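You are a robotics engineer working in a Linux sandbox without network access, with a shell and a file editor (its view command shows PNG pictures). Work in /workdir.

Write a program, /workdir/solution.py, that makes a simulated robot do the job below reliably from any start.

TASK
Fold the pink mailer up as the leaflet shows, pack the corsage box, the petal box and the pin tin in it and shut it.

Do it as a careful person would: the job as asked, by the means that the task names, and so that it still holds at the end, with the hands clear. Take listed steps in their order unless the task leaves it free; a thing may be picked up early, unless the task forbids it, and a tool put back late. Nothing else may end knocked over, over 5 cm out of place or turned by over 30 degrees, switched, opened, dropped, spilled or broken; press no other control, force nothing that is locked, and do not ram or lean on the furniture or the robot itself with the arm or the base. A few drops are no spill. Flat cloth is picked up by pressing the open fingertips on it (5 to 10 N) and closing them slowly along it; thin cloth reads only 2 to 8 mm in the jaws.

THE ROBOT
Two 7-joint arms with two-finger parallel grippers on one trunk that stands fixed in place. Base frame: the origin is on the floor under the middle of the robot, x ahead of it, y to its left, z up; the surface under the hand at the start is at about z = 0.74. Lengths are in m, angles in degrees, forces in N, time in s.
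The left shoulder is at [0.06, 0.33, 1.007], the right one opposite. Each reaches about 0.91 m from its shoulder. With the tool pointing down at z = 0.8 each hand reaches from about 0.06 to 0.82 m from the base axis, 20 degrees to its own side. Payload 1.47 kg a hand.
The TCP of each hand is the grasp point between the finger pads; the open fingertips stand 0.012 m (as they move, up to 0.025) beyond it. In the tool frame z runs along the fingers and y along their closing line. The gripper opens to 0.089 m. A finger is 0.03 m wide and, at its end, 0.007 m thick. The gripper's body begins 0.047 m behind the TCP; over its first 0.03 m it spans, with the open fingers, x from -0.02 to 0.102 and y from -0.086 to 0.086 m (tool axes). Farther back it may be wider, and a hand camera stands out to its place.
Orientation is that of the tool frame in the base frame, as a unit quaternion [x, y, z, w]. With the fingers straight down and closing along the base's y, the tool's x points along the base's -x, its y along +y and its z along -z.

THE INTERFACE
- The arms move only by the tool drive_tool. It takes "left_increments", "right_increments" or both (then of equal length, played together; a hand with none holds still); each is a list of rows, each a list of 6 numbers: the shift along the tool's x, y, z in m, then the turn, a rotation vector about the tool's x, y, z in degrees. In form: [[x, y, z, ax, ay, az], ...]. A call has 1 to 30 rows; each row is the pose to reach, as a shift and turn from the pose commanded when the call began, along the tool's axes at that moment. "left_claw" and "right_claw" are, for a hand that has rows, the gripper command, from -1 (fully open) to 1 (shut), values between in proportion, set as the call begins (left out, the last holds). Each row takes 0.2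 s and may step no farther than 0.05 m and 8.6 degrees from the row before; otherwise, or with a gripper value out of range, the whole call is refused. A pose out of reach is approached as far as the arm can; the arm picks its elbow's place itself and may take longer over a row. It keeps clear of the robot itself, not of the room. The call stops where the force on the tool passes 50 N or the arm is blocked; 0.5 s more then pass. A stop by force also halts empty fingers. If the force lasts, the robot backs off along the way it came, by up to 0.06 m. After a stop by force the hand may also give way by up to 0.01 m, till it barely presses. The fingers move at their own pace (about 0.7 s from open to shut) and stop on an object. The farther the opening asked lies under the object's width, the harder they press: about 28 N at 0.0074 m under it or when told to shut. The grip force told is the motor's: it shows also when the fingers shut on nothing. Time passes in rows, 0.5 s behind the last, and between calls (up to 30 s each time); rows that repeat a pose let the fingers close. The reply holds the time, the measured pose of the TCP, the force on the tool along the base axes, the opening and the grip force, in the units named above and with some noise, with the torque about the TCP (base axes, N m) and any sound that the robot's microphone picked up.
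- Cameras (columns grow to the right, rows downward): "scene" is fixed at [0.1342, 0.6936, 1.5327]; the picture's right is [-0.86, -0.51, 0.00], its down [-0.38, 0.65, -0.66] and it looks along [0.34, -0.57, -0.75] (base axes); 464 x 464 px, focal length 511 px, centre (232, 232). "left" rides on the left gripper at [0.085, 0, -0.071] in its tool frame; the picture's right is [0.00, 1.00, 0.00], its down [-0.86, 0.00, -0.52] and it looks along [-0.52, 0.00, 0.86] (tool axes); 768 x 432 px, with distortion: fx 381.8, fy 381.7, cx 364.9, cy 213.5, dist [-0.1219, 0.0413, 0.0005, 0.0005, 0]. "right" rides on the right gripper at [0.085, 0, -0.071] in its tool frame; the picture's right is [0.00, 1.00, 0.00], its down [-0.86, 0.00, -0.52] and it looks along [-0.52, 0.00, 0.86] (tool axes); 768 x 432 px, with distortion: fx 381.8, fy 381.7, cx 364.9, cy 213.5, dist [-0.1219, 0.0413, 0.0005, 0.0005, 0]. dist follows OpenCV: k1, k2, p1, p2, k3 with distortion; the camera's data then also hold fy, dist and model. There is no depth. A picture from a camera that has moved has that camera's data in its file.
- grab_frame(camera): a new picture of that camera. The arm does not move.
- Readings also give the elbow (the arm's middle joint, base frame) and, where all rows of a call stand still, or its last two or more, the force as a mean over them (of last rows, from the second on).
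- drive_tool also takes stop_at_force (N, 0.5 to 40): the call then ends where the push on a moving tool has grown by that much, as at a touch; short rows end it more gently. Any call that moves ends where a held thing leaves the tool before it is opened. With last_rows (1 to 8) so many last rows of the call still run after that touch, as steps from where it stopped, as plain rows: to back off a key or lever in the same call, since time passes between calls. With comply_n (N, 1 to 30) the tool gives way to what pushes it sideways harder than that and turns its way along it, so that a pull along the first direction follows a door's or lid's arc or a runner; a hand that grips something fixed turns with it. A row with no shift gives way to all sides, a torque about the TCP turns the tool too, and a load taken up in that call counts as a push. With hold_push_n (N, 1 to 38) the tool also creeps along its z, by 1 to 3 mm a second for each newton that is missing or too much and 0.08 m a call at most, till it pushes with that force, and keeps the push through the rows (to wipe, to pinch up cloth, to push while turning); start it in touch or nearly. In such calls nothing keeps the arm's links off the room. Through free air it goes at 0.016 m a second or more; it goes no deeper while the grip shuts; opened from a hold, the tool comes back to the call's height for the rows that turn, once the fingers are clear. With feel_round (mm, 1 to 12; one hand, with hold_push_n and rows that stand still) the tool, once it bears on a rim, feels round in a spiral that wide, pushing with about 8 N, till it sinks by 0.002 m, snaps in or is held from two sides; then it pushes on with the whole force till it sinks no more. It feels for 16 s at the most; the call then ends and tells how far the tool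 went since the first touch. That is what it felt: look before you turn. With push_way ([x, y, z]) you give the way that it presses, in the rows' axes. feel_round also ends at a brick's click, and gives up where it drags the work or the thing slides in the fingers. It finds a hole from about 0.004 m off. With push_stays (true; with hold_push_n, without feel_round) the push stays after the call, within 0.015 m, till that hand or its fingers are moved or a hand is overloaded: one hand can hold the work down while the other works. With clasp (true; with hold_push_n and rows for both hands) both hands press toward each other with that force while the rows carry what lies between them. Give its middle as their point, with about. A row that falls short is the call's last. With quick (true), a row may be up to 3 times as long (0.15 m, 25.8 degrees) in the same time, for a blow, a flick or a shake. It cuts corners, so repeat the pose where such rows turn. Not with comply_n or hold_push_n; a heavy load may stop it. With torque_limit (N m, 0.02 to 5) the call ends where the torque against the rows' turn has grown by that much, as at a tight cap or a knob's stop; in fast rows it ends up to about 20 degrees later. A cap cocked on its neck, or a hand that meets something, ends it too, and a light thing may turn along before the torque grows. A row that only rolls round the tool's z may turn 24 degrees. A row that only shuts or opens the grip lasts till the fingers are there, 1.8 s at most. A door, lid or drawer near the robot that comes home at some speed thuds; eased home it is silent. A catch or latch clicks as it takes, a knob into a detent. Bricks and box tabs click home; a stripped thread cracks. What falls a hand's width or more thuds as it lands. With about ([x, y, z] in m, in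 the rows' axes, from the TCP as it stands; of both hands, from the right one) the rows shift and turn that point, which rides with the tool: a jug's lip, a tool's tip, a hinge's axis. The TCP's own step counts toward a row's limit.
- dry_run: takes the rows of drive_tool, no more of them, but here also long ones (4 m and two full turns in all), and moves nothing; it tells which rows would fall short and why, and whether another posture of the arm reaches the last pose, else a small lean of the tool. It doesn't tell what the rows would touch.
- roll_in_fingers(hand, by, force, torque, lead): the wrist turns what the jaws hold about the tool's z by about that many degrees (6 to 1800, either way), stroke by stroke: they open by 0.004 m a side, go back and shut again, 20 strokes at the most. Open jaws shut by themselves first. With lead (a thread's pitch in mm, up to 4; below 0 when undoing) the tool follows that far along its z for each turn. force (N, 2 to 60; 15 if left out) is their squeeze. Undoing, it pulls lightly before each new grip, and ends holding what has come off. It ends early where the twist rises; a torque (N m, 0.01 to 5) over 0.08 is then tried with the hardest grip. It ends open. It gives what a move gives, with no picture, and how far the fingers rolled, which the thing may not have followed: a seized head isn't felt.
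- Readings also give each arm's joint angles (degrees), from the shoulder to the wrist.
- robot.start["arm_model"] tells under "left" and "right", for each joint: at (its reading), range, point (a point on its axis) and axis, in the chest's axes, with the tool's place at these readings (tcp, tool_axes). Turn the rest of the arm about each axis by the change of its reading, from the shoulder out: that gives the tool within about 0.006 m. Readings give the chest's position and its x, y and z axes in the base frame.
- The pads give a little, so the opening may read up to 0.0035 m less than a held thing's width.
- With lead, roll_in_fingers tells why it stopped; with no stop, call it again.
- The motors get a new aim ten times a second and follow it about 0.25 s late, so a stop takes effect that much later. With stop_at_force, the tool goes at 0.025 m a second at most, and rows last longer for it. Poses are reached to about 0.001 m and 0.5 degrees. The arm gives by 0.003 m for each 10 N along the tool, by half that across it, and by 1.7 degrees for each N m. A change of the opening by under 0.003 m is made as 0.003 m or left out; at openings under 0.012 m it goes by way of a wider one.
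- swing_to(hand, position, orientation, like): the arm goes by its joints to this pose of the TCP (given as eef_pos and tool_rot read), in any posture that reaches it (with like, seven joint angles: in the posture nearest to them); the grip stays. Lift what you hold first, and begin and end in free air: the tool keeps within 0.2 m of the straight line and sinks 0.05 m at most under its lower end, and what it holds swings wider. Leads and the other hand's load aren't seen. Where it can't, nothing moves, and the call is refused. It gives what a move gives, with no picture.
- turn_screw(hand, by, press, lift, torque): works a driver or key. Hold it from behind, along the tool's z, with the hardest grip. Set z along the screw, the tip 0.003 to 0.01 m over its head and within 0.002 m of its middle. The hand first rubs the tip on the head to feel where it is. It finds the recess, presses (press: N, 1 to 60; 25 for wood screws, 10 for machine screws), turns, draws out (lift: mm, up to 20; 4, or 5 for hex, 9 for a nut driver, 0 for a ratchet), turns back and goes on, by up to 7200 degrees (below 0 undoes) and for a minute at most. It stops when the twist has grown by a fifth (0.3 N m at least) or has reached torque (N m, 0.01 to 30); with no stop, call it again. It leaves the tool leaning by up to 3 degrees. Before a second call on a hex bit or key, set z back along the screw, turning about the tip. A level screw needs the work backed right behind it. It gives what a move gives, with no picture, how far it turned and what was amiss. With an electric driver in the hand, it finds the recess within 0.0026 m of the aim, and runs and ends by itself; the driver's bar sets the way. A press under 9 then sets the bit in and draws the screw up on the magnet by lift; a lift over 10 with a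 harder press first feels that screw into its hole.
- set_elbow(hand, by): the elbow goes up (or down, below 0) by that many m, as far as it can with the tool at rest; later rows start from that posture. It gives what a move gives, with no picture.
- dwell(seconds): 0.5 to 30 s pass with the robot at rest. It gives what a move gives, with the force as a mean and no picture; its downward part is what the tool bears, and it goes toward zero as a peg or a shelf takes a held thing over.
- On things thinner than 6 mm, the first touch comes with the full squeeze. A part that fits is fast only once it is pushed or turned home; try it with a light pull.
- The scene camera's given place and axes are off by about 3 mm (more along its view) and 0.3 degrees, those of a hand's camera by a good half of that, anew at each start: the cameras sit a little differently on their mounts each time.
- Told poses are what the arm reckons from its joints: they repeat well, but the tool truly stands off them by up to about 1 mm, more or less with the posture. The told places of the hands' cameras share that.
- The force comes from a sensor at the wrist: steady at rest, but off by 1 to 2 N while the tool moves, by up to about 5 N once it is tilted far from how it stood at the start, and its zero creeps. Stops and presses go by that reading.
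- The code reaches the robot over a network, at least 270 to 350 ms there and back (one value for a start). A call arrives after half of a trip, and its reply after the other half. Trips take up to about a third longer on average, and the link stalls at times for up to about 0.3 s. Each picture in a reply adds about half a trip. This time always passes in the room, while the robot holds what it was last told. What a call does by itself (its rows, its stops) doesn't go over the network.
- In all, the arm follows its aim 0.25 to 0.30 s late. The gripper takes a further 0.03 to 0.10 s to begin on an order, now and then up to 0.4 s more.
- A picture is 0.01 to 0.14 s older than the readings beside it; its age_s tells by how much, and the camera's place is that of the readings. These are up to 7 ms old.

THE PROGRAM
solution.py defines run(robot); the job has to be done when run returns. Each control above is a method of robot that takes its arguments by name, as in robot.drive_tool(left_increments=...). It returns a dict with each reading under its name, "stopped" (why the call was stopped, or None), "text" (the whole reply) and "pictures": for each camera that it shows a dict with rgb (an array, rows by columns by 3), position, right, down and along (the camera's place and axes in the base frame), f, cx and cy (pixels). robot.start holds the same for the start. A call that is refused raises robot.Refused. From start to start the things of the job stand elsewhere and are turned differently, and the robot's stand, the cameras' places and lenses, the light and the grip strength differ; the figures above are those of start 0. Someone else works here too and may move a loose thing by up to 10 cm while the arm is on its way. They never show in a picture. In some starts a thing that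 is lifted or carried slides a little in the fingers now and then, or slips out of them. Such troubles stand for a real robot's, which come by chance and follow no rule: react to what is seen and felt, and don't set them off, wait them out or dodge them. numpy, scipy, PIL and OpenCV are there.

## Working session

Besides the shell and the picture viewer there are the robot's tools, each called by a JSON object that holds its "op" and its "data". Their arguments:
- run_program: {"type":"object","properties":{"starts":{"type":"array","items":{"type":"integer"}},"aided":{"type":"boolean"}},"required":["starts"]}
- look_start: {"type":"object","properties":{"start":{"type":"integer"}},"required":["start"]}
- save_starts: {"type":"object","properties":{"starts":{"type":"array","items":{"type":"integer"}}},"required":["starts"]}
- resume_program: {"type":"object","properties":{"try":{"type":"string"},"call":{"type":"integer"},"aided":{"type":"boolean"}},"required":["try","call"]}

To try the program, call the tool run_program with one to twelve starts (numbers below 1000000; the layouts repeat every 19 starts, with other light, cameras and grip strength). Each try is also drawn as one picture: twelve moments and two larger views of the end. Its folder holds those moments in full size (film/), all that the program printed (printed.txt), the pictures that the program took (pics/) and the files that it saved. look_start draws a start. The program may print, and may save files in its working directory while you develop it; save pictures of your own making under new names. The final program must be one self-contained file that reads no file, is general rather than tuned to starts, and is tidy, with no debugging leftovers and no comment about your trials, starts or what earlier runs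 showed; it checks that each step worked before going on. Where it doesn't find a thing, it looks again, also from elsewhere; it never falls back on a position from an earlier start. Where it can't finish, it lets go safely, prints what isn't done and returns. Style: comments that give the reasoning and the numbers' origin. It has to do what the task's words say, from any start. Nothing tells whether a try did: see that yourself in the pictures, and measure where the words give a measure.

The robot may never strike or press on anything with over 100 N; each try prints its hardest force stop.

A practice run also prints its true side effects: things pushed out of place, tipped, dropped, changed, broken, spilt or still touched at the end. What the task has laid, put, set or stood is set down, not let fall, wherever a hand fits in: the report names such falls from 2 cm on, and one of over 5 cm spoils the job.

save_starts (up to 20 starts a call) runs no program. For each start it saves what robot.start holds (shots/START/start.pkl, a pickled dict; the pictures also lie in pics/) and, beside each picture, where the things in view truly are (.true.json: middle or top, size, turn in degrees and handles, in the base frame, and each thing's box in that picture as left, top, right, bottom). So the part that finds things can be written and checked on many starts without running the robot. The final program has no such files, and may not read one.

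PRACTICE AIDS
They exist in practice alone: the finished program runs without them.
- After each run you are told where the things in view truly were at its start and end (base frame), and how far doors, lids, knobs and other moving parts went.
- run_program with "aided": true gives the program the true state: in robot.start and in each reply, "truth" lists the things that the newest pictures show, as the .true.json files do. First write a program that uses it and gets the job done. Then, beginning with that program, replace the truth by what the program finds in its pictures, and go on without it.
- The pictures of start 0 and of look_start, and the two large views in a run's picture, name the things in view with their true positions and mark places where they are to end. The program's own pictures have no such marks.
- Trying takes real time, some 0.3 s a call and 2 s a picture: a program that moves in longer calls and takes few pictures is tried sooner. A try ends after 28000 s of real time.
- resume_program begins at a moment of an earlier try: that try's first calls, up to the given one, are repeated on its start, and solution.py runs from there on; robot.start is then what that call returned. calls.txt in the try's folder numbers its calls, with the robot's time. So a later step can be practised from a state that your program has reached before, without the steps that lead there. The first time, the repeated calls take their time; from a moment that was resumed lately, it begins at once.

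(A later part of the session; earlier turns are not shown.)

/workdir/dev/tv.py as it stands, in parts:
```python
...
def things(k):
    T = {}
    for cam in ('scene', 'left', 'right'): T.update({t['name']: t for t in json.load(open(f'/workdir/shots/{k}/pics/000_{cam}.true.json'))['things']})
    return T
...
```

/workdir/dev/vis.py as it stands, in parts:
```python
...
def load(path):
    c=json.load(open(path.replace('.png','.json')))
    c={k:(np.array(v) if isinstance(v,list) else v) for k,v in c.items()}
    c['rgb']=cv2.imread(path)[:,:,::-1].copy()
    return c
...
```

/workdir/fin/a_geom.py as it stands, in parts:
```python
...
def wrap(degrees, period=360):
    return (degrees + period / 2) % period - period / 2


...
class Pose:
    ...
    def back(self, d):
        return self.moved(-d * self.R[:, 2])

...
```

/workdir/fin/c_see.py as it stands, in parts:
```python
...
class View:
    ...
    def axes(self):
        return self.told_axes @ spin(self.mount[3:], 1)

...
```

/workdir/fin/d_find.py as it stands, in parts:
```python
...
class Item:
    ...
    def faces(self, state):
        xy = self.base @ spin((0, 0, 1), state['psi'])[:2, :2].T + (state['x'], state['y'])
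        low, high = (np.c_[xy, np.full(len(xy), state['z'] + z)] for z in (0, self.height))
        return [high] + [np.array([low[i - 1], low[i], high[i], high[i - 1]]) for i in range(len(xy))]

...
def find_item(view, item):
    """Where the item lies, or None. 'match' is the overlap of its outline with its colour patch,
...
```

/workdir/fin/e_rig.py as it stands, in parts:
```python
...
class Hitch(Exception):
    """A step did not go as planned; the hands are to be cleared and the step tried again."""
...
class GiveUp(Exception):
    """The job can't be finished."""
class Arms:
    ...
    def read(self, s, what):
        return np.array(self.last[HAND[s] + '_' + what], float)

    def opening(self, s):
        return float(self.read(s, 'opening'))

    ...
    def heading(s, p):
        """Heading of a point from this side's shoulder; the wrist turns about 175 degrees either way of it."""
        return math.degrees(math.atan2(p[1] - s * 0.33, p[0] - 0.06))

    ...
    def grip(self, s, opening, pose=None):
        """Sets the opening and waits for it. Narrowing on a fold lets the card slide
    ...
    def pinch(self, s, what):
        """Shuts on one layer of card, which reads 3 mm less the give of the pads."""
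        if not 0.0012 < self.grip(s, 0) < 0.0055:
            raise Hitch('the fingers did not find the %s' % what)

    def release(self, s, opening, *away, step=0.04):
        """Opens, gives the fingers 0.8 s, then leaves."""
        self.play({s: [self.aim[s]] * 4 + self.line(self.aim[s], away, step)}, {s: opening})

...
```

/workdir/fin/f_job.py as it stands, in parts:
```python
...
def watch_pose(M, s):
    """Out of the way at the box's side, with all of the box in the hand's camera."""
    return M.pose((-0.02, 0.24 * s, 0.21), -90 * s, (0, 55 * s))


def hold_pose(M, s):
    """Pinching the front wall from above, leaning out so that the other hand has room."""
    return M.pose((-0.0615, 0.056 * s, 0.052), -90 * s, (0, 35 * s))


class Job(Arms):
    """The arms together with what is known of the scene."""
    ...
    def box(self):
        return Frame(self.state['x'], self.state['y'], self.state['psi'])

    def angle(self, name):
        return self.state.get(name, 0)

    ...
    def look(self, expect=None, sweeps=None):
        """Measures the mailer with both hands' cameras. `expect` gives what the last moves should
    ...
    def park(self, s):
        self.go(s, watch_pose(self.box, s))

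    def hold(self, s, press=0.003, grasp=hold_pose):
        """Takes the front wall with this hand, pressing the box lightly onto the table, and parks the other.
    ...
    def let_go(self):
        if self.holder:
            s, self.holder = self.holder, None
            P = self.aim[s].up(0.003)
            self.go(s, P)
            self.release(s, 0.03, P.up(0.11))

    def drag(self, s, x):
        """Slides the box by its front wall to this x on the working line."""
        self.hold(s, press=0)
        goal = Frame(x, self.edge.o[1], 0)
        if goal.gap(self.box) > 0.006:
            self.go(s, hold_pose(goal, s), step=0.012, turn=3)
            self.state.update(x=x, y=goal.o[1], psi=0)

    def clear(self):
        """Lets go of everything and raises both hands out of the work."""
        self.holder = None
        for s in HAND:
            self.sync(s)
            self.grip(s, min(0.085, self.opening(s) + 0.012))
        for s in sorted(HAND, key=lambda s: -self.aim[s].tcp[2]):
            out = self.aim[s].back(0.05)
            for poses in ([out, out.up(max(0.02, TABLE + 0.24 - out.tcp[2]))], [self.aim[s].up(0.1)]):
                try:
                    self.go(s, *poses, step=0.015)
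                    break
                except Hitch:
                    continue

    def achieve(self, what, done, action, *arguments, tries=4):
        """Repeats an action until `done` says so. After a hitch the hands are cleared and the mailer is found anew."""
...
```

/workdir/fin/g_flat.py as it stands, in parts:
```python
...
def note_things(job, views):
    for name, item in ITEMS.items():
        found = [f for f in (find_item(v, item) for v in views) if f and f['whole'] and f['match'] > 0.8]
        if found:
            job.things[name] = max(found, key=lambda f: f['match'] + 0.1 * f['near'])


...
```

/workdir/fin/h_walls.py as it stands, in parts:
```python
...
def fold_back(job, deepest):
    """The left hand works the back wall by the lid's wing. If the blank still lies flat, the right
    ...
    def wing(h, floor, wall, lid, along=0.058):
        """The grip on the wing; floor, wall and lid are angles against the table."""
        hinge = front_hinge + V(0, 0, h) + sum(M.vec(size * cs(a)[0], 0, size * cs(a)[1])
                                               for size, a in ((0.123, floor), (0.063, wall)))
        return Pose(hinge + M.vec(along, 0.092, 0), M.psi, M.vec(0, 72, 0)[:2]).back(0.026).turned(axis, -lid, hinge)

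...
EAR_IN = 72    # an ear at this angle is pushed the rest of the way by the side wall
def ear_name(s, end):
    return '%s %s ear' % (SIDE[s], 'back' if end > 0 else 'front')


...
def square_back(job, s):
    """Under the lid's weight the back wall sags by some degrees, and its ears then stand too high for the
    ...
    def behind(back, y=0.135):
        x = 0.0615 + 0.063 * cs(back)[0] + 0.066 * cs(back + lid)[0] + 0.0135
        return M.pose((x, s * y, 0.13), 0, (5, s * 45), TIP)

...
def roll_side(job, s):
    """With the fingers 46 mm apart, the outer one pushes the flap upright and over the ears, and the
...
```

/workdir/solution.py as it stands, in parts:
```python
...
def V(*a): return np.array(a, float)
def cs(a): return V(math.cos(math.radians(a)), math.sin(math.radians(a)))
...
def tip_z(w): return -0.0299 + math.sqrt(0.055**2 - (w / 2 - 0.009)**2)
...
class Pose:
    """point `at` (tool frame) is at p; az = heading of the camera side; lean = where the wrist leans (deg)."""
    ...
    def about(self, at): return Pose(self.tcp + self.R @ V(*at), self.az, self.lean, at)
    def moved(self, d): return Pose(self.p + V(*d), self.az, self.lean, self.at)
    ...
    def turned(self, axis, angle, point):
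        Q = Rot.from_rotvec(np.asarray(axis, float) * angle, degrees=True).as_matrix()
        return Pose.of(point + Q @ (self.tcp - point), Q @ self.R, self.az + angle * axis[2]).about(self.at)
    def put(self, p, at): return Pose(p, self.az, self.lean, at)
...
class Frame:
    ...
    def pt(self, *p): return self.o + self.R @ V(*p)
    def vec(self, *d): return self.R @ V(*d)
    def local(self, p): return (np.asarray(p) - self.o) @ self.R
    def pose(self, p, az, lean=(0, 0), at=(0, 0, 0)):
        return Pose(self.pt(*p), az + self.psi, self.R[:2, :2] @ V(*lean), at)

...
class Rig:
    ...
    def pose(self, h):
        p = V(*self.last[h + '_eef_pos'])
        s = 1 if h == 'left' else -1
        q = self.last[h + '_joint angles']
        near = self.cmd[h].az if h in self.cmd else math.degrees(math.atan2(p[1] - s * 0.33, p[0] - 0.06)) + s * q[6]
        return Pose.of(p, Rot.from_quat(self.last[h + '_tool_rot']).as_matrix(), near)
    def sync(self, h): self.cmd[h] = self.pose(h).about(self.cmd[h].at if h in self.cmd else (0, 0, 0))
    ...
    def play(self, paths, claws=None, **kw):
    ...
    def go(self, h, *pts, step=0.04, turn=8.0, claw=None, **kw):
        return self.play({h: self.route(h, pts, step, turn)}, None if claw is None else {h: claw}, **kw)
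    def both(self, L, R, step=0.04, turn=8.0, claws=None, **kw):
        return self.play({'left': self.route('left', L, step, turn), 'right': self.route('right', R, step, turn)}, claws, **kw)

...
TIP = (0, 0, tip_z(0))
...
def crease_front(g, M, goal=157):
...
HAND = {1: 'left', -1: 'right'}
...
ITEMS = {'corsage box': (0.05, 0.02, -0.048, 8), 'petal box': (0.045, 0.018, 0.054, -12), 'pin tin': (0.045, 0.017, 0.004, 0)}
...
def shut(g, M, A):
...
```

```bash
cd /workdir; sed -i 's/0.066 \* cs(back + lid)\[0\] + 0.0135/0.066 * cs(back + lid)[0] + 0.011/' fin/h_walls.py; python - <<'E'
s=open('fin/f_job.py').read()
i,j=s.index("    def drag("),s.index("    def clear(")
s=s[:i]+'''    def drag(self, s, x, y):
        """Slides the box by its front wall to this place, square to the robot."""
        if Frame(x, y, 0).gap(self.box) > 0.012:
            self.hold(s, press=0)
            self.go(s, hold_pose(Frame(x, y, 0), s), step=0.012, turn=3)
            self.state.update(x=x, y=y, psi=0)
            self.let_go()

'''+s[j:]
open('fin/f_job.py','w').write(s)
E
cat > fin/i_pack.py <<'E'


# ---------------------------------------------------------------- packing

def corners_in_box(job, name):
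    return job.box.local(ITEMS[name].faces(job.things[name])[0])


def is_inside(job, name):
    return (abs(corners_in_box(job, name).mean(0)[:2]) < (0.06, 0.1)).all()


def is_packed(job, name):
    """In the box, clear of where the wings and the flap come down, and leaving the tin its room."""
    if name not in job.things or not is_inside(job, name):
        return False
    item, c = ITEMS[name], corners_in_box(job, name)
    (x, low, _), (_, high, _) = c.min(0), c.max(0)
    tin = ITEMS['pin tin']
    return x > -0.051 and low > -0.078 and high < 0.084 and (item is tin or max(low - tin.y, tin.y - high) > 0.0215)


def gate(M, at=TIP):
    """Beside the box, where the hand may turn without meeting the lid's wing."""
    return M.pose((-0.03, -0.25, 0.13), 135, at=at)


def look_into_box(job):
    M = job.box
    job.go(-1, M.pose((-0.03, 0, 0.17), 180), opening=0.08)
    view = job.view('right')
    if not job.fit([view, job.view('left')]):
        raise Hitch('the mailer is not seen as expected')
    job.things = {name: f for name, f in job.things.items() if not is_inside(job, name)}
    note_things(job, [view])


def hunt(job, name):
    """Looks for a thing that is not where it was: in the box, then over the table on the right."""
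    job.things.pop(name, None)
    job.go(-1, gate(job.box).up(0.04), opening=0.08)
    look_into_box(job)
    job.go(-1, gate(job.box).up(0.04))
    y = job.box.o[1]
    for x, dy, az in ((0.43, -0.27, 90), (0.43, -0.45, 90), (0.6, -0.35, 0), (0.3, -0.35, 150), (0.55, -0.55, 90)):
        if name in job.things:
            return
        job.go(-1, Pose((x, y + dy, TABLE + 0.27), az))
        note_things(job, [job.view('right'), job.view('scene')])
    if name not in job.things:
        raise GiveUp('the %s can no longer be found' % name)


def grasp_pose(job, name):
    """Fingertips at the level of the table, to either side of the thing's width."""
    item, f, M = ITEMS[name], job.things[name], job.box
    at, p = (0, 0, tip_z(item.width)), V(f['x'], f['y'], TABLE)
    if is_inside(job, name):
        az = M.psi + (90 if item.round else 180 + wrap(f['psi'] - M.psi, 180))
        lean = 0 if item.round else np.interp(M.local(p)[1], (-0.05, -0.02, 0.02, 0.055), (8, 0, 0, -12))
        return Pose(p, az, M.vec(0, lean, 0)[:2], at)
    middle = job.heading(-1, p) + 60
    return Pose(p, 90 if item.round else middle + wrap(f['psi'] - middle, 180), at=at)


def pack(job, name):
    """The right hand takes a thing from wherever it lies and sets it down in its place in the box."""
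    item = ITEMS[name]
    job.let_go()
    job.park(1)
    for _ in range(4):
        if name not in job.things:
            hunt(job, name)
            if is_packed(job, name):
                return
        inside, (x, y, _) = is_inside(job, name), corners_in_box(job, name).mean(0)
        if not inside and y > -0.19 and abs(x) < 0.2:      # the gripper needs room beside the box
            job.park(-1)
            job.drag(1, job.box.o[0], job.box.o[1] + y + 0.21)
            job.park(1)
            job.look()
        G = grasp_pose(job, name)
        way = [gate(job.box).up(0.04)] if inside != (job.box.local(job.aim[-1].tcp)[1] > -0.12) else []
        job.go(-1, *way, G.up(0.14), opening=0.08)
        job.sync(-1)
        seen = find_item(job.view('right'), item)
        job.things.pop(name)
        if seen:
            job.things[name] = seen
            if seen['whole'] and math.hypot(seen['x'] - G.p[0], seen['y'] - G.p[1]) < 0.025:
                break
    else:
        raise Hitch('the %s is not seen under the hand' % name)

    # It may lie on the board, the table or the box's floor, so the fingertips feel for the ground.
    G = grasp_pose(job, name)
    job.go(-1, G.up(0.1), G.up(0.04), step=0.025, opening=item.width + (0.012 if inside else 0.02))
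    job.things.pop(name)
    job.go(-1, G.up(-0.003), step=0.003, touch=2.5)
    ground = job.aim[-1].p[2] - TABLE
    if ground > 0.016 and not inside:
        raise Hitch('a finger came down on the %s' % name)
    height = item.height - 0.011
    G = G.up(min(ground, 0.006) + height)
    job.go(-1, G)
    if abs(job.grip(-1, item.width - 0.008) - item.width) > 0.004:
        raise Hitch('the fingers did not close on the %s' % name)

    def slot(M):
        """A leaning thing lands on its inner edge. The tin is gripped along x, between the other two."""
        if item.round:
            return M.pose((-0.008, item.y, CARD + height), 90, at=G.at)
        edge = -math.copysign(item.width / 2, item.y)
        return M.pose((0.002, item.y + edge, CARD), 180, (0, item.lean), (0, edge, G.at[2] + height)).about(G.at)

    try:
        D = slot(job.box)
        way = [] if inside else [D.put(gate(job.box).p, G.at)]
        job.go(-1, G.up(0.03 if inside else 0.1), *way, step=0.03)
        if not inside and not job.fit([job.view('left')]):
            raise Hitch('the mailer is not seen as expected')
        D = slot(job.box)
        job.go(-1, D.up(0.03 if inside else 0.1), D.up(0.016), step=0.03)
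    except Hitch:
        if job.opening(-1) > item.width - 0.004:       # still held: back to where it came from
            job.go(-1, job.aim[-1].up(0.05), G.up(0.1), G, step=0.03)
        raise
    job.go(-1, D.up(-0.003), step=0.002, touch=3)
    job.release(-1, item.width + 0.007, job.aim[-1].back(0.03), step=0.01)
    job.go(-1, job.aim[-1].moved(job.box.vec(-0.01, 0, 0.11)))
    look_into_box(job)
E
cat > fin/j_lid.py <<'E'


# ---------------------------------------------------------------- the lid

# Corners of the two shut fingertips and of their thicker part behind, from the tip, in tool axes.
FINGERTIP = np.array([(x, y, 0) for x in (-0.015, 0.015) for y in (-0.006, 0.006)]
                     + [(x, y, -0.012) for x in (-0.011, 0.011) for y in (-0.013, 0.013)])


def touching(P, point, normal):
    """Pose P, placed so that the shut fingers just touch the card at this point of its middle plane."""
    return P.put(point + normal * (CARD / 2 + (FINGERTIP @ (P.R.T @ -normal)).max()), TIP)


def toward_front(M, angle):
    """Direction at this angle from the blank's x, over the top toward the front wall."""
    return M.vec(cs(angle)[0], 0, cs(angle)[1])


def lid_pose(M, A, x, y, up, s, lean, at):
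    """A pose given as for an upright lid (x behind it, up from its hinge), turned with it to angle A."""
    return M.pose(LID_HINGE + V(x, y, up), -90 * s, lean, at).turned(M.vec(0, 1, 0), 90 - A, M.pt(*LID_HINGE))


def wing_pose(M, A, s, x, out, opening, swing=0):
    """From the side, the front fingertip at x behind the lid and `out` beyond the wing's hinge."""
    y = s * (0.092 + out)
    return lid_pose(M, A, x, y, 0.072 if s > 0 else 0.06, s, (0, 75 * s), (0, s * opening / 2, tip_z(opening))).turned(
        V(0, 0, -s), swing, M.pt(LID_HINGE[0] + x, y, 0))


def fold_wing(job, M, A, s, openings):
    """A finger rolls the wing round to the lid's inside, with the other finger behind the lid.
    Closing them then creases it without any push on the box. The hand stays on."""
    w = 0.051
    job.go(s, wing_pose(M, A, s, 0.028, 0.08, w, 15), wing_pose(M, A, s, 0.028, 0.04, w, 15), opening=w)
    job.go(s, *(wing_pose(M, A, s, 0.014 * cs(a)[0] - 0.039 * cs(a)[1], 0.037 * cs(a)[0] + 0.004 * cs(a)[1], w, 15 - a / 6)
                for a in range(0, 91, 15)), wing_pose(M, A, s, -0.039, -0.011, w), step=0.007)
    job.state[SIDE[s] + ' wing'] = 98
    job.grip(s, 0.036, wing_pose(M, A, s, -0.033, -0.011, 0.036))
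    job.go(s, wing_pose(M, A, s, -0.033, -0.033, 0.036), step=0.006)
    for w in openings:
        if job.grip(s, w, wing_pose(M, A, s, 0.0015 - max(w, 0.007), -0.033, max(w, 0.007))) < 0.009:
            break
    if not 0.004 < job.opening(s) < openings[-1] + 0.011:
        raise Hitch('the wing is not between the fingers')


def leave_wing(job, M, A, s):
    for w in (0.025, 0.045, 0.07):
        job.grip(s, w, wing_pose(M, A, s, 0.003 - w, -0.033, w))
    job.go(s, wing_pose(M, A, s, 0.008 - w, -0.03, w), wing_pose(M, A, s, 0.008 - w, 0.06, w), step=0.025)


def fold_flap(job, M, A):
    """A shut left finger bends the tuck flap to 150 degrees, which leaves it at 82."""
    def bending(angle):
        P = M.pose((0, 0, 0), -90, (np.interp(angle, (0, 60, 150), (12, 0, -12)), 15))
        point = (M.pt(*LID_HINGE) + 0.12 * toward_front(M, A) + M.vec(0, -0.01, 0)
                 + np.interp(angle, (0, 60), (0.043, 0.038)) * toward_front(M, A + angle))
        return touching(P, point, toward_front(M, A + angle - 90))

    job.go(1, bending(-25).up(0.04), bending(-25), opening=0)
    job.go(1, *(bending(a) for a in range(-15, 121, 15)), step=0.01)
    job.state['flap'] = 82
    job.go(1, *(bending(a) for a in (135, 142, 150, 158, 158)), step=0.005)
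    job.go(1, *(bending(a) for a in range(140, 59, -20)), bending(60).up(0.03), step=0.015)


def fold_lid_parts(job):
    """The left hand steadies the lid by its flap while the right folds its wing. The right then
    holds on, and the left folds the flap and the other wing."""
    job.let_go()
    job.both([watch_pose(job.box, 1)], [gate(job.box).up(0.05), watch_pose(job.box, -1)])
    job.drag(1, LID_X, job.edge.o[1])
    job.park(1)
    M = job.look({'lid': job.angle('lid')})
    A = job.lid_angle

    def on_flap(up):
        return lid_pose(M, A, 0, -0.04 + 0.36 * (up - 0.125), up, 1, (0, 20), TIP)

    flat = job.angle('flap') < 25
    job.go(1, M.pose((0.03, 0.15, 0.28), -90, (0, 25)), opening=0.05)
    if flat:
        job.go(1, on_flap(0.21), on_flap(0.195))
        job.go(1, on_flap(0.125), step=0.015)
        job.pinch(1, 'tuck flap')
    fold_wing(job, M, A, -1, (0.018, 0, 0))
    if flat:
        job.release(1, 0.03, on_flap(0.2))
    if job.angle('flap') < FLAP_IN:
        fold_flap(job, M, A)
    job.go(1, M.pose((0.08, 0.18, 0.24), -90, (5, 50)))
    # Shut only to 20 mm, this wing rests at 94 degrees and leaves more room for the things.
    fold_wing(job, M, A, 1, (0.026, 0.02) if job.angle('L wing') < 60 else (0.022, 0.012))
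    for s in (1, -1):
        leave_wing(job, M, A, s)
        job.park(s)
    job.look({'flap': 82, 'L wing': 94, 'R wing': 103}, {k: (0, 125) for k in ('flap', 'L wing', 'R wing')})


def shut_lid(job):
    """The left hand pushes the lid down. The right first keeps the box from sliding, then
    steers the flap in behind the front wall."""
    M, A = job.box, job.lid_angle

    def on_wall(z):
        return M.pose((-0.037, -0.091, z), 0, (0, -65), TIP)

    def pushing(angle):
        P = M.pose((0, 0, 0), 0, (np.interp(angle, (85, 150), (14, 0)), np.interp(angle, (110, 170), (50, 25))))
        point = M.pt(*LID_HINGE) + 0.092 * toward_front(M, angle) + M.vec(0, np.interp(angle, (105, 144), (0.03, -0.005)), 0)
        return touching(P, point, toward_front(M, angle - 90))

    def steering(lid, flap):
        hinge = M.pt(*LID_HINGE) + 0.12 * toward_front(M, lid) + M.vec(0, -0.028, 0)
        down = toward_front(M, lid + flap)
        reach = min(0.04, (hinge[2] - TABLE - 0.086) / -down[2])       # the fingertip stays above the front wall
        return touching(M.pose((0, 0, 0), 90, (-25, -48)), hinge + reach * down, toward_front(M, lid + flap - 90))

    if A < 125:
        job.go(-1, on_wall(0.09).moved(M.vec(0, -0.08, 0.04)), on_wall(0.085), opening=0)
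        job.go(-1, on_wall(0.06), step=0.002, touch=4)
        job.go(-1, job.aim[-1].up(-0.006), step=0.003)
    behind = 0.025 * toward_front(M, A - 90)
    job.go(1, pushing(A).moved(behind + M.vec(0.01, 0.13, 0.02)), pushing(A).moved(behind), opening=0)
    job.state['lid'] = 45
    if job.go(1, *(pushing(a) for a in np.linspace(min(A, 140), 144, 16)), step=0.01, touch=12):
        raise Hitch('a wing catches on the wall')
    first = steering(144, 55).moved(M.vec(-0.02, 0, 0.01))
    job.go(-1, job.aim[-1].moved(M.vec(0, -0.02, 0.02)), first.moved(M.vec(0, -0.09, 0)), first, step=0.03, opening=0)
    job.go(-1, *(steering(144, a) for a in range(60, 111, 10)), step=0.005)
    angles = np.linspace(144, 158, 8)
    job.play({1: [pushing(a) for a in angles], -1: [steering(a, np.interp(a, (150, 158), (110, 106))) for a in angles]})
    job.go(-1, job.aim[-1].moved(M.vec(-0.03, -0.01, 0.01)), job.aim[-1].moved(M.vec(-0.04, -0.1, 0.05)), step=0.02)
    job.go(1, *(pushing(a) for a in range(162, 191, 4)), step=0.003, touch=12)
    job.both([job.aim[1].up(0.1), watch_pose(M, 1)], [watch_pose(M, -1)], step=0.03)
    job.look({'lid': 90, 'flap': 90}, {'lid': (30, 95)})
E
cat > fin/k_run.py <<'E'


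# ---------------------------------------------------------------- the job

WALLS_X = 0.48    # where the arms have the most room round the side walls
LID_X = 0.44      # nearer, so that the left arm reaches behind the upright lid
FLAP_IN = 68      # from this angle on, the steering finger can take the flap in


def fold_walls(job):
    """The leaflet's steps 2 to 5."""
    deeper = iter(np.arange(0, 0.1, 0.0025))      # each new try bends a fold a little farther

    def front_up():
        return job.angle('front') > 33

    job.achieve('calibrating the cameras', lambda: job.calibrated, calibrate)
    job.achieve('lifting the front wall', front_up, lift_front)
    job.achieve('creasing the front wall', lambda: job.angle('front') > 81,
                lambda job: crease_front(job, 0.0215 - next(deeper)))
    deeper = iter(np.arange(0, 0.1, 0.004))
    job.achieve('folding the back wall', lambda: job.angle('back') > 80 and 70 < job.lid_angle < 97,
                lambda job: fold_back(job, 0.073 - next(deeper)))
    job.achieve('moving the box', lambda: job.box.gap(Frame(WALLS_X, job.edge.o[1], 0)) < 0.02,
                Job.drag, -1, WALLS_X, job.edge.o[1])
    for s in (1, -1):
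        job.achieve('folding the %s ears' % HAND[s],
                    lambda: min(job.angle(ear_name(s, end)) for end in (1, -1)) >= EAR_IN, fold_ears, s)
    for s in (-1, 1):
        job.achieve('raising the %s side' % HAND[s], lambda: job.angle(SIDE[s] + ' outer') > 33, raise_side, s)
    for s in (1, -1):
        job.achieve('locking the %s wall' % HAND[s], lambda: job.tabs[s] >= 2, lock_side, s)


def lock_side(job, s):
    if not job.tabs[-s] and job.angle('back') < 86:
        square_back(job, s)
    roll_side(job, s)


def pack_things(job):
    job.achieve('moving the box', lambda: job.box.gap(Frame(LID_X, job.edge.o[1], 0)) < 0.02,
                Job.drag, 1, LID_X, job.edge.o[1])
    for name in [*ITEMS, *ITEMS]:         # twice, as setting one down may shift another
        job.achieve('packing the ' + name, lambda: is_packed(job, name), pack, name, tries=5)


def close_box(job):
    """The leaflet's steps 6 and 7."""
    job.achieve('folding the wings and the flap',
                lambda: min(job.angle('L wing'), job.angle('R wing')) > 86 and job.angle('flap') > FLAP_IN, fold_lid_parts)
    job.achieve('shutting the lid', lambda: job.lid_angle > 175, shut_lid)


def run(robot):
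    job = Job(robot)
    stages = [('finding the things', survey), ('folding the mailer', fold_walls),
              ('packing', pack_things), ('shutting the mailer', close_box)]
    for i, (_, stage) in enumerate(stages):
        try:
            stage(job)
        except (GiveUp, Hitch) as reason:
            print('Stopped: %s. Not done: %s.' % (reason, ', '.join(name for name, _ in stages[i:])))
            try:
                job.clear()
            except Hitch as hitch:
                print('The hands could not be raised: %s.' % hitch)
            return
    print('The mailer is folded, packed and shut.')
E
cat > dev/dbg.py <<'E'


# ======== development only
import pickle, sys, traceback
LOG = {'views': [], 'fits': []}
NAMES = {'front wall': 'front', 'back wall': 'back', 'lid': 'lid', 'tuck flap': 'flap'}
for _s, _n in (('left', 'L'), ('right', 'R')):
    for _a, _b in (('front ear', 'front ear'), ('back ear', 'back ear'), ('outer wall', 'outer'), ('wall top', 'top'), ('inner wall', 'inner'), ('lid wing', 'wing')): NAMES[_s + ' ' + _a] = _n + ' ' + _b
class Spy:
    def __init__(self, robot): self.r, self.start, self.Refused, self.T, self.n, self.t = robot, robot.start, robot.Refused, {}, 0, 0
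    def __getattr__(self, name):
        def f(**kw):
            r = getattr(self.r, name)(**kw); self.n += 1; self.t = r.get('time', self.t)
            for t in r.get('truth', []):
                k = t['name'].replace('pink mailer ', '')
                if k == 'pink mailer': self.T.update(x=t['centre'][0], y=t['centre'][1], psi=wrap(t['yaw'] + 90), tilt=t['tilt'])
                elif k in NAMES and 'now' in t: self.T[NAMES[k]] = t['now']
                elif k in ITEMS: self.T[k] = (*t['centre'], t['yaw'], t['tilt'])
            if name != 'grab_frame':
                fr = [x for x in traceback.extract_stack() if x.name not in ('f', 'call', 'play', 'go', 'both', '<module>', 'wrapped', '<lambda>', 'grip', 'release')][-1]
                line = '#%d t=%.0f %s:%d' % (self.n, self.t, fr.name, fr.lineno)
                for h in ('left', 'right'):
                    p = V(*r[h + '_eef_pos']); p = Frame(self.T['x'], self.T['y'], self.T['psi']).local(p) if 'x' in self.T else p
                    line += ' | %s %s F%s w%.1f' % (h[0], np.round(p * 1000).astype(int).tolist(), np.round(r[h + '_force']).astype(int).tolist(), r[h + '_opening'] * 1000)
                line += ' | ' + ' '.join('%s=%.0f' % (short(k), v) for k, v in self.T.items() if k in PANELS and abs(v) > 1.5)
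                line += ' | q %s %s' % tuple(np.round(r[h + '_joint angles']).astype(int).tolist() for h in ('left', 'right'))
                notes = [l for l in r['text'].split('\n') if l.strip() and 'joints allow' not in l and not l.startswith(('left_', 'right_', 'time', 'chest', 'truth', 'stops so far')) and 'as much as was asked' not in l]
                with open('trace.txt', 'a') as o: o.write(line + ''.join('\n   >> ' + l for l in notes) + '\n')
                for l in notes: print('  #%d %s: %s' % (self.n, fr.name, l[:150]))
            return r
        return f
def short(k): return ''.join(w[0] for w in k.split()).upper() if ' ' in k else k
_view, _find, _calibrate = Job.view, find_mailer, calibrate
def view(self, camera, reply=None):
    v = _view(self, camera, reply); v.tag = (self.robot.n if reply is None else 0, camera)
    LOG['views'].append(dict(tag=v.tag, mount=self.mounts[camera].copy(), wood=v.wood_colour, hands=[(self.pose(s).tcp, self.pose(s).R, self.opening(s)) for s in HAND]))
    return v
Job.view = view
def find_mailer(views, state, spread, sweeps=None):
    fit = s, e, share, count = _find(views, state, spread, sweeps); T = SPY.T
    LOG['fits'].append(dict(tags=[v.tag for v in views], state=dict(state), spread=spread, sweeps=sweeps, fit=fit, truth=dict(T)))
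    line = 'fit #%d q=%.2f n=%d' % (SPY.n, share, count)
    if 'x' in T:
        line += ' err %.1f %.1f %.1f' % (1e3 * (s['x'] - T['x']), 1e3 * (s['y'] - T['y']), s['psi'] - T['psi'])
        line += ''.join(' %s %.0f/%.0f' % (short(k), s.get(k, 0), T[k]) for k in PANELS if k in T and (abs(s.get(k, 0) - T[k]) > 3 or k in (sweeps or ())))
    else: line += ' %.3f %.3f %.1f' % (s['x'], s['y'], s['psi']) + ''.join(' %s %.0f' % (short(k), s[k]) for k in (sweeps or ()))
    print(line); return fit
def logged(fn):
    def wrapped(job, *a):
        print('== %s%s #%d t=%.0f' % (fn.__name__, a if a else '', SPY.n, SPY.t))
        LOG.setdefault('jobs', {})[SPY.n] = pickle.dumps({k: v for k, v in vars(job).items() if k not in ('robot', 'last', 'aim', 'edge')} | {'edge': job.edge and (*job.edge.o[:2], job.edge.psi), 'az': {s: job.aim[s].az for s in HAND}})
        if fn.__name__ in STOP_AT: raise GiveUp('stop for the test')
        r = fn(job, *a)
        if fn.__name__ == 'calibrate': print('  mounts', *[np.round(job.mounts[h] * (1e3, 1e3, 1e3, 1, 1, 1), 1) for h in HAND.values()], 'edge', np.round(job.edge.o[:2], 4), round(job.edge.psi, 1), 'err', [round(job.state[k] - SPY.T.get(k, 0), 4) for k in ('x', 'y', 'psi')])
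        if fn.__name__ == 'pack': print('  things', [(n[:3], np.round(job.box.local(V(f['x'], f['y'], 0))[:2] * 1000).tolist(), n in SPY.T and np.round(Frame(SPY.T['x'], SPY.T['y'], SPY.T['psi']).local(SPY.T[n][:3]) * 1000).tolist()) for n, f in job.things.items()])
        return r
    return wrapped
for _n in 'survey calibrate lift_front crease_front fold_back fold_ears raise_side square_back roll_side pack hunt fold_lid_parts shut_lid'.split(): globals()[_n] = logged(globals()[_n])
_run = run
def run(robot):
    global SPY
    SPY = Spy(robot)
    try:
        if RESUME:
            job = Job(SPY); d = pickle.loads(RESUME[1]); SPY.n = RESUME[0]
            az = d.pop('az'); e = d.pop('edge'); vars(job).update(d); job.edge = Frame(*e)
            for s in HAND: job.aim[s].az = az[s]; job.sync(s)
            try:
                for st in RESUME[2]: globals()[st](job)
                print('done')
            except (GiveUp, Hitch) as e: print('Stopped', e)
        else: _run(SPY)
    finally: pickle.dump(LOG, open('log.pkl', 'wb'))
E
cat > mk.py <<'E'
#!/usr/bin/env python
"""mk.py final | mk.py [stop=name,..] [resume=RUN:CALL:stage,stage]"""
import sys,glob,pickle
s=''.join(open(f).read() for f in sorted(glob.glob('/workdir/fin/*.py')))
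o=dict(a.split('=') for a in sys.argv[1:] if '=' in a)
if 'final' not in sys.argv:
    s+=open('/workdir/dev/dbg.py').read()+'STOP_AT = %r\n'%(o.get('stop','').split(','),)
    R=None
    if 'resume' in o:
        r,c,st=o['resume'].split(':'); R=(int(c),pickle.load(open(f'/workdir/runs/{r}/log.pkl','rb'))['jobs'][int(c)],st.split(','))
    s+='RESUME = %r\n'%(R,)
compile(s,'solution.py','exec'); open('/workdir/solution.py','w').write(s); print(len(s.split('\n')),'lines')
E
python mk.py stop=fold_ears; python -m pyflakes solution.py 2>/dev/null | head
```

```text
1635 lines
```

```bash
cd /workdir && wc -l fin/*.py dev/dbg.py mk.py && cat fin/a_geom.py fin/b_model.py
```

```text
  106 fin/a_geom.py
   93 fin/b_model.py
  220 fin/c_see.py
  137 fin/d_find.py
  143 fin/e_rig.py
  145 fin/f_job.py
  168 fin/g_flat.py
  208 fin/h_walls.py
  131 fin/i_pack.py
  139 fin/j_lid.py
   69 fin/k_run.py
   73 dev/dbg.py
   12 mk.py
 1644 total
import math
import re

import cv2
import numpy as np
from scipy.spatial.transform import Rotation as Rot

TABLE = 0.74                       # height of the table top (task text)
HAND = {1: 'left', -1: 'right'}    # a side is +1 for left and -1 for right, as y is
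SIDE = {1: 'L', -1: 'R'}


# ---------------------------------------------------------------- geometry

def V(*a):
    return np.array(a, float)


def cs(degrees):
    return V(math.cos(math.radians(degrees)), math.sin(math.radians(degrees)))


def spin(axis, degrees):
    return cv2.Rodrigues(np.asarray(axis, float) * math.radians(degrees))[0]


def wrap(degrees, period=360):
    return (degrees + period / 2) % period - period / 2


def turn_between(A, B):
    return math.degrees(math.acos(min(1, max(-1, (np.trace(A.T @ B) - 1) / 2))))


def tip_z(opening):
    """How far the fingertips stand beyond the TCP: they swing on 55 mm links,
    from 0.012 m when open to 0.025 m when shut."""
    return math.sqrt(0.055 ** 2 - (opening / 2 - 0.009) ** 2) - 0.0299


TIP = (0, 0, tip_z(0))


class Pose:
    """A tool pose: the point `at` (tool axes) lies at p, the camera side heads
    to az, and the wrist leans from the upright by `lean` degrees along x, y."""

    def __init__(self, p, az, lean=(0, 0), at=(0, 0, 0)):
        self.p, self.az, self.lean, self.at = V(*p), float(az), V(*lean), V(*at)
        self.R = spin((-lean[1], lean[0], 0), 1) @ spin((0, 0, 1), az) @ np.diag([1., -1, -1])
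        self.tcp = self.p - self.R @ self.at

    @staticmethod
    def of(tcp, R, az_near):
        up = -R[:, 2]
        s = math.hypot(up[0], up[1])
        lean = up[:2] / max(s, 1e-9) * math.degrees(math.atan2(s, up[2]))
        x = spin((-lean[1], lean[0], 0), -1) @ R[:, 0]
        return Pose(tcp, az_near + wrap(math.degrees(math.atan2(x[1], x[0])) - az_near), lean)

    def put(self, p, at):
        return Pose(p, self.az, self.lean, at)

    def about(self, at):
        return self.put(self.tcp + self.R @ V(*at), at)

    def moved(self, d):
        return self.put(self.p + V(*d), self.at)

    def up(self, d):
        return self.moved((0, 0, d))

    def back(self, d):
        return self.moved(-d * self.R[:, 2])

    def toward(self, b, s):
        a = self.about(b.at)
        return Pose(a.p + s * (b.p - a.p), a.az + s * (b.az - a.az), a.lean + s * (b.lean - a.lean), b.at)

    def turned(self, axis, degrees, point):
        Q = spin(axis, degrees)
        return Pose.of(point + Q @ (self.tcp - point), Q @ self.R, self.az + degrees * axis[2]).about(self.at)


class Frame:
    """Axes on the table. The mailer's: origin under the middle of its floor,
    x toward the lid, y to the left."""

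    def __init__(self, x, y, psi):
        self.o, self.psi, self.R = V(x, y, TABLE), psi, spin((0, 0, 1), psi)

    def pt(self, *p):
        return self.o + self.R @ V(*p)

    def vec(self, *d):
        return self.R @ V(*d)

    def local(self, p):
        return (np.asarray(p) - self.o) @ self.R

    def pose(self, p, az, lean=(0, 0), at=(0, 0, 0)):
        return Pose(self.pt(*p), az + self.psi, self.R[:2, :2] @ V(*lean), at)

    def gap(self, other):
        """How far the two frames differ at the box's ends, 0.1 m from the middle."""
        return np.linalg.norm(self.o - other.o) + 0.1 * math.radians(abs(wrap(self.psi - other.psi)))


# ---------------------------------------------------------------- the mailer as a model

CARD = 0.003                       # thickness; the hinges lie in its middle
LID_HINGE = V(0.0635, 0, 0.0645)   # in the mailer's axes, with the back wall up


class Panel:
    """One convex panel, given in mm as it lies in the flat blank."""

    def __init__(self, parent, hinge, axis, outline):
        self.parent, self.axis = parent, axis
        self.hinge = V(*hinge, 1.5) / 1000
        c = np.array(outline, float) / 1000
        e = np.roll(c, -1, 0) - c
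        n = np.c_[e[:, 1], -e[:, 0]] / np.linalg.norm(e, axis=1)[:, None]
        self.corners, self.normals = c, n * np.sign((c[0] - c.mean(0)) @ n[0])
        self.limits = (c * self.normals).sum(1)

    def holds(self, xy):
        return (xy @ self.normals.T <= self.limits).all(1)


def build_blank():
    """The panels, parents first. An angle is 0 when flat and 90 when folded up.
    The outlines are measured on pictures of the blank."""
    def rect(x0, x1, y0, y1):
        return [(x0, y0), (x1, y0), (x1, y1), (x0, y1)]

    flap = [(244.5, 87.7), (284, 87.7), (293, 83.5), (299, 77), (302.3, 67)]
    ear = [(64.5, 99.9), (64.5, 157.7), (107.5, 157.7), (121, 133), (123.3, 99.9)]
    wing = [(239, 92), (220, 146.4), (177, 146.4), (159, 134.8), (141, 119.7), (131, 105), (126.5, 92)]
    P = {'floor': Panel(None, (0, 0), None, rect(-61.5, 61.5, -103.2, 103.2)),
         'front': Panel('floor', (-61.5, 0), (0, 1, 0), rect(-125, -61.5, -99.9, 99.9)),
         'back': Panel('floor', (61.5, 0), (0, -1, 0), rect(61.5, 124.5, -99.9, 99.9)),
         'lid': Panel('back', (124.5, 0), (0, -1, 0), rect(124.5, 244.5, -92.5, 92.5)),
         'flap': Panel('lid', (244.5, 0), (0, -1, 0), flap + [(x, -y) for x, y in flap[::-1]])}
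    for s, n in SIDE.items():
        for name, parent, y0, outline in (
                ('front ear', 'front', 99.9, [(-x, y) for x, y in ear]),
                ('back ear', 'back', 99.9, ear),
                ('outer', 'floor', 103.2, rect(-63.4, 63.4, 103.2, 166.3)),
                ('top', n + ' outer', 166.3, rect(-59.2, 59.2, 166.3, 173.1)),
                ('inner', n + ' top', 173.1, [(-59.2, 173.1), (59.2, 173.1), (56.3, 234.7), (-56.3, 234.7)]),
                ('wing', 'lid', 92, wing)):
            P[n + ' ' + name] = Panel(parent, (0, s * y0), (s, 0, 0), [(x, s * y) for x, y in outline])

    # Every 4 mm along each outline: the point, its outward normal, and whether
    # it is a cut edge (those show the flutes in black and white) or a fold.
    for name, p in P.items():
        xy, out = [], []
        for a, b, n in zip(p.corners, np.roll(p.corners, -1, 0), p.normals):
            k = max(1, round(np.linalg.norm(b - a) / 0.004))
            xy += [a + (b - a) * (i + 0.5) / k for i in range(k)]
            out += [n] * k
        xy, out = np.array(xy), np.array(out)
        keep = np.hypot(xy[:, 0] + 0.125, xy[:, 1]) > 0.013           # not the thumb notch
        keep &= (abs(xy[:, 1]) < 0.234) | (abs(abs(xy[:, 0]) - 0.032) > 0.012)   # nor the tabs
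        p.rim, p.out = xy[keep], out[keep]
        p.cut = ~np.any([q.holds(p.rim + 0.0005 * p.out) for q in P.values() if q is not p], 0)
    return P


PANELS = build_blank()


def place(state):
    """Rotation and shift of each panel for a state: x, y, psi and hinge angles."""
    out = {'floor': (spin((0, 0, 1), state['psi']), V(state['x'], state['y'], TABLE))}
    for name, p in PANELS.items():
        if p.parent:
            R, t = out[p.parent]
            Q = spin(p.axis, state.get(name, 0))
            out[name] = R @ Q, R @ (p.hinge - Q @ p.hinge) + t
    return out


def faces(state):
    """Both faces of every panel, as polygons in the base frame."""
    return [np.c_[PANELS[n].corners, np.full(len(PANELS[n].corners), z)] @ R.T + t
            for n, (R, t) in place(state).items() for z in (0, CARD)]


def first_hit(placed, eye, rays):
    """Depth at which each ray meets the mailer, inf where it misses."""
    depth = np.full(len(rays), np.inf)
    for name, (R, t) in placed.items():
        o, d = (eye - t) @ R, rays @ R
        s = ((CARD if o[2] > CARD / 2 else 0) - o[2]) / np.where(abs(d[:, 2]) < 1e-9, 1e-9, d[:, 2])
        hit = (s > 0) & (s < depth) & PANELS[name].holds(o[:2] + s[:, None] * d[:, :2])
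        depth[hit] = s[hit]
    return depth
```

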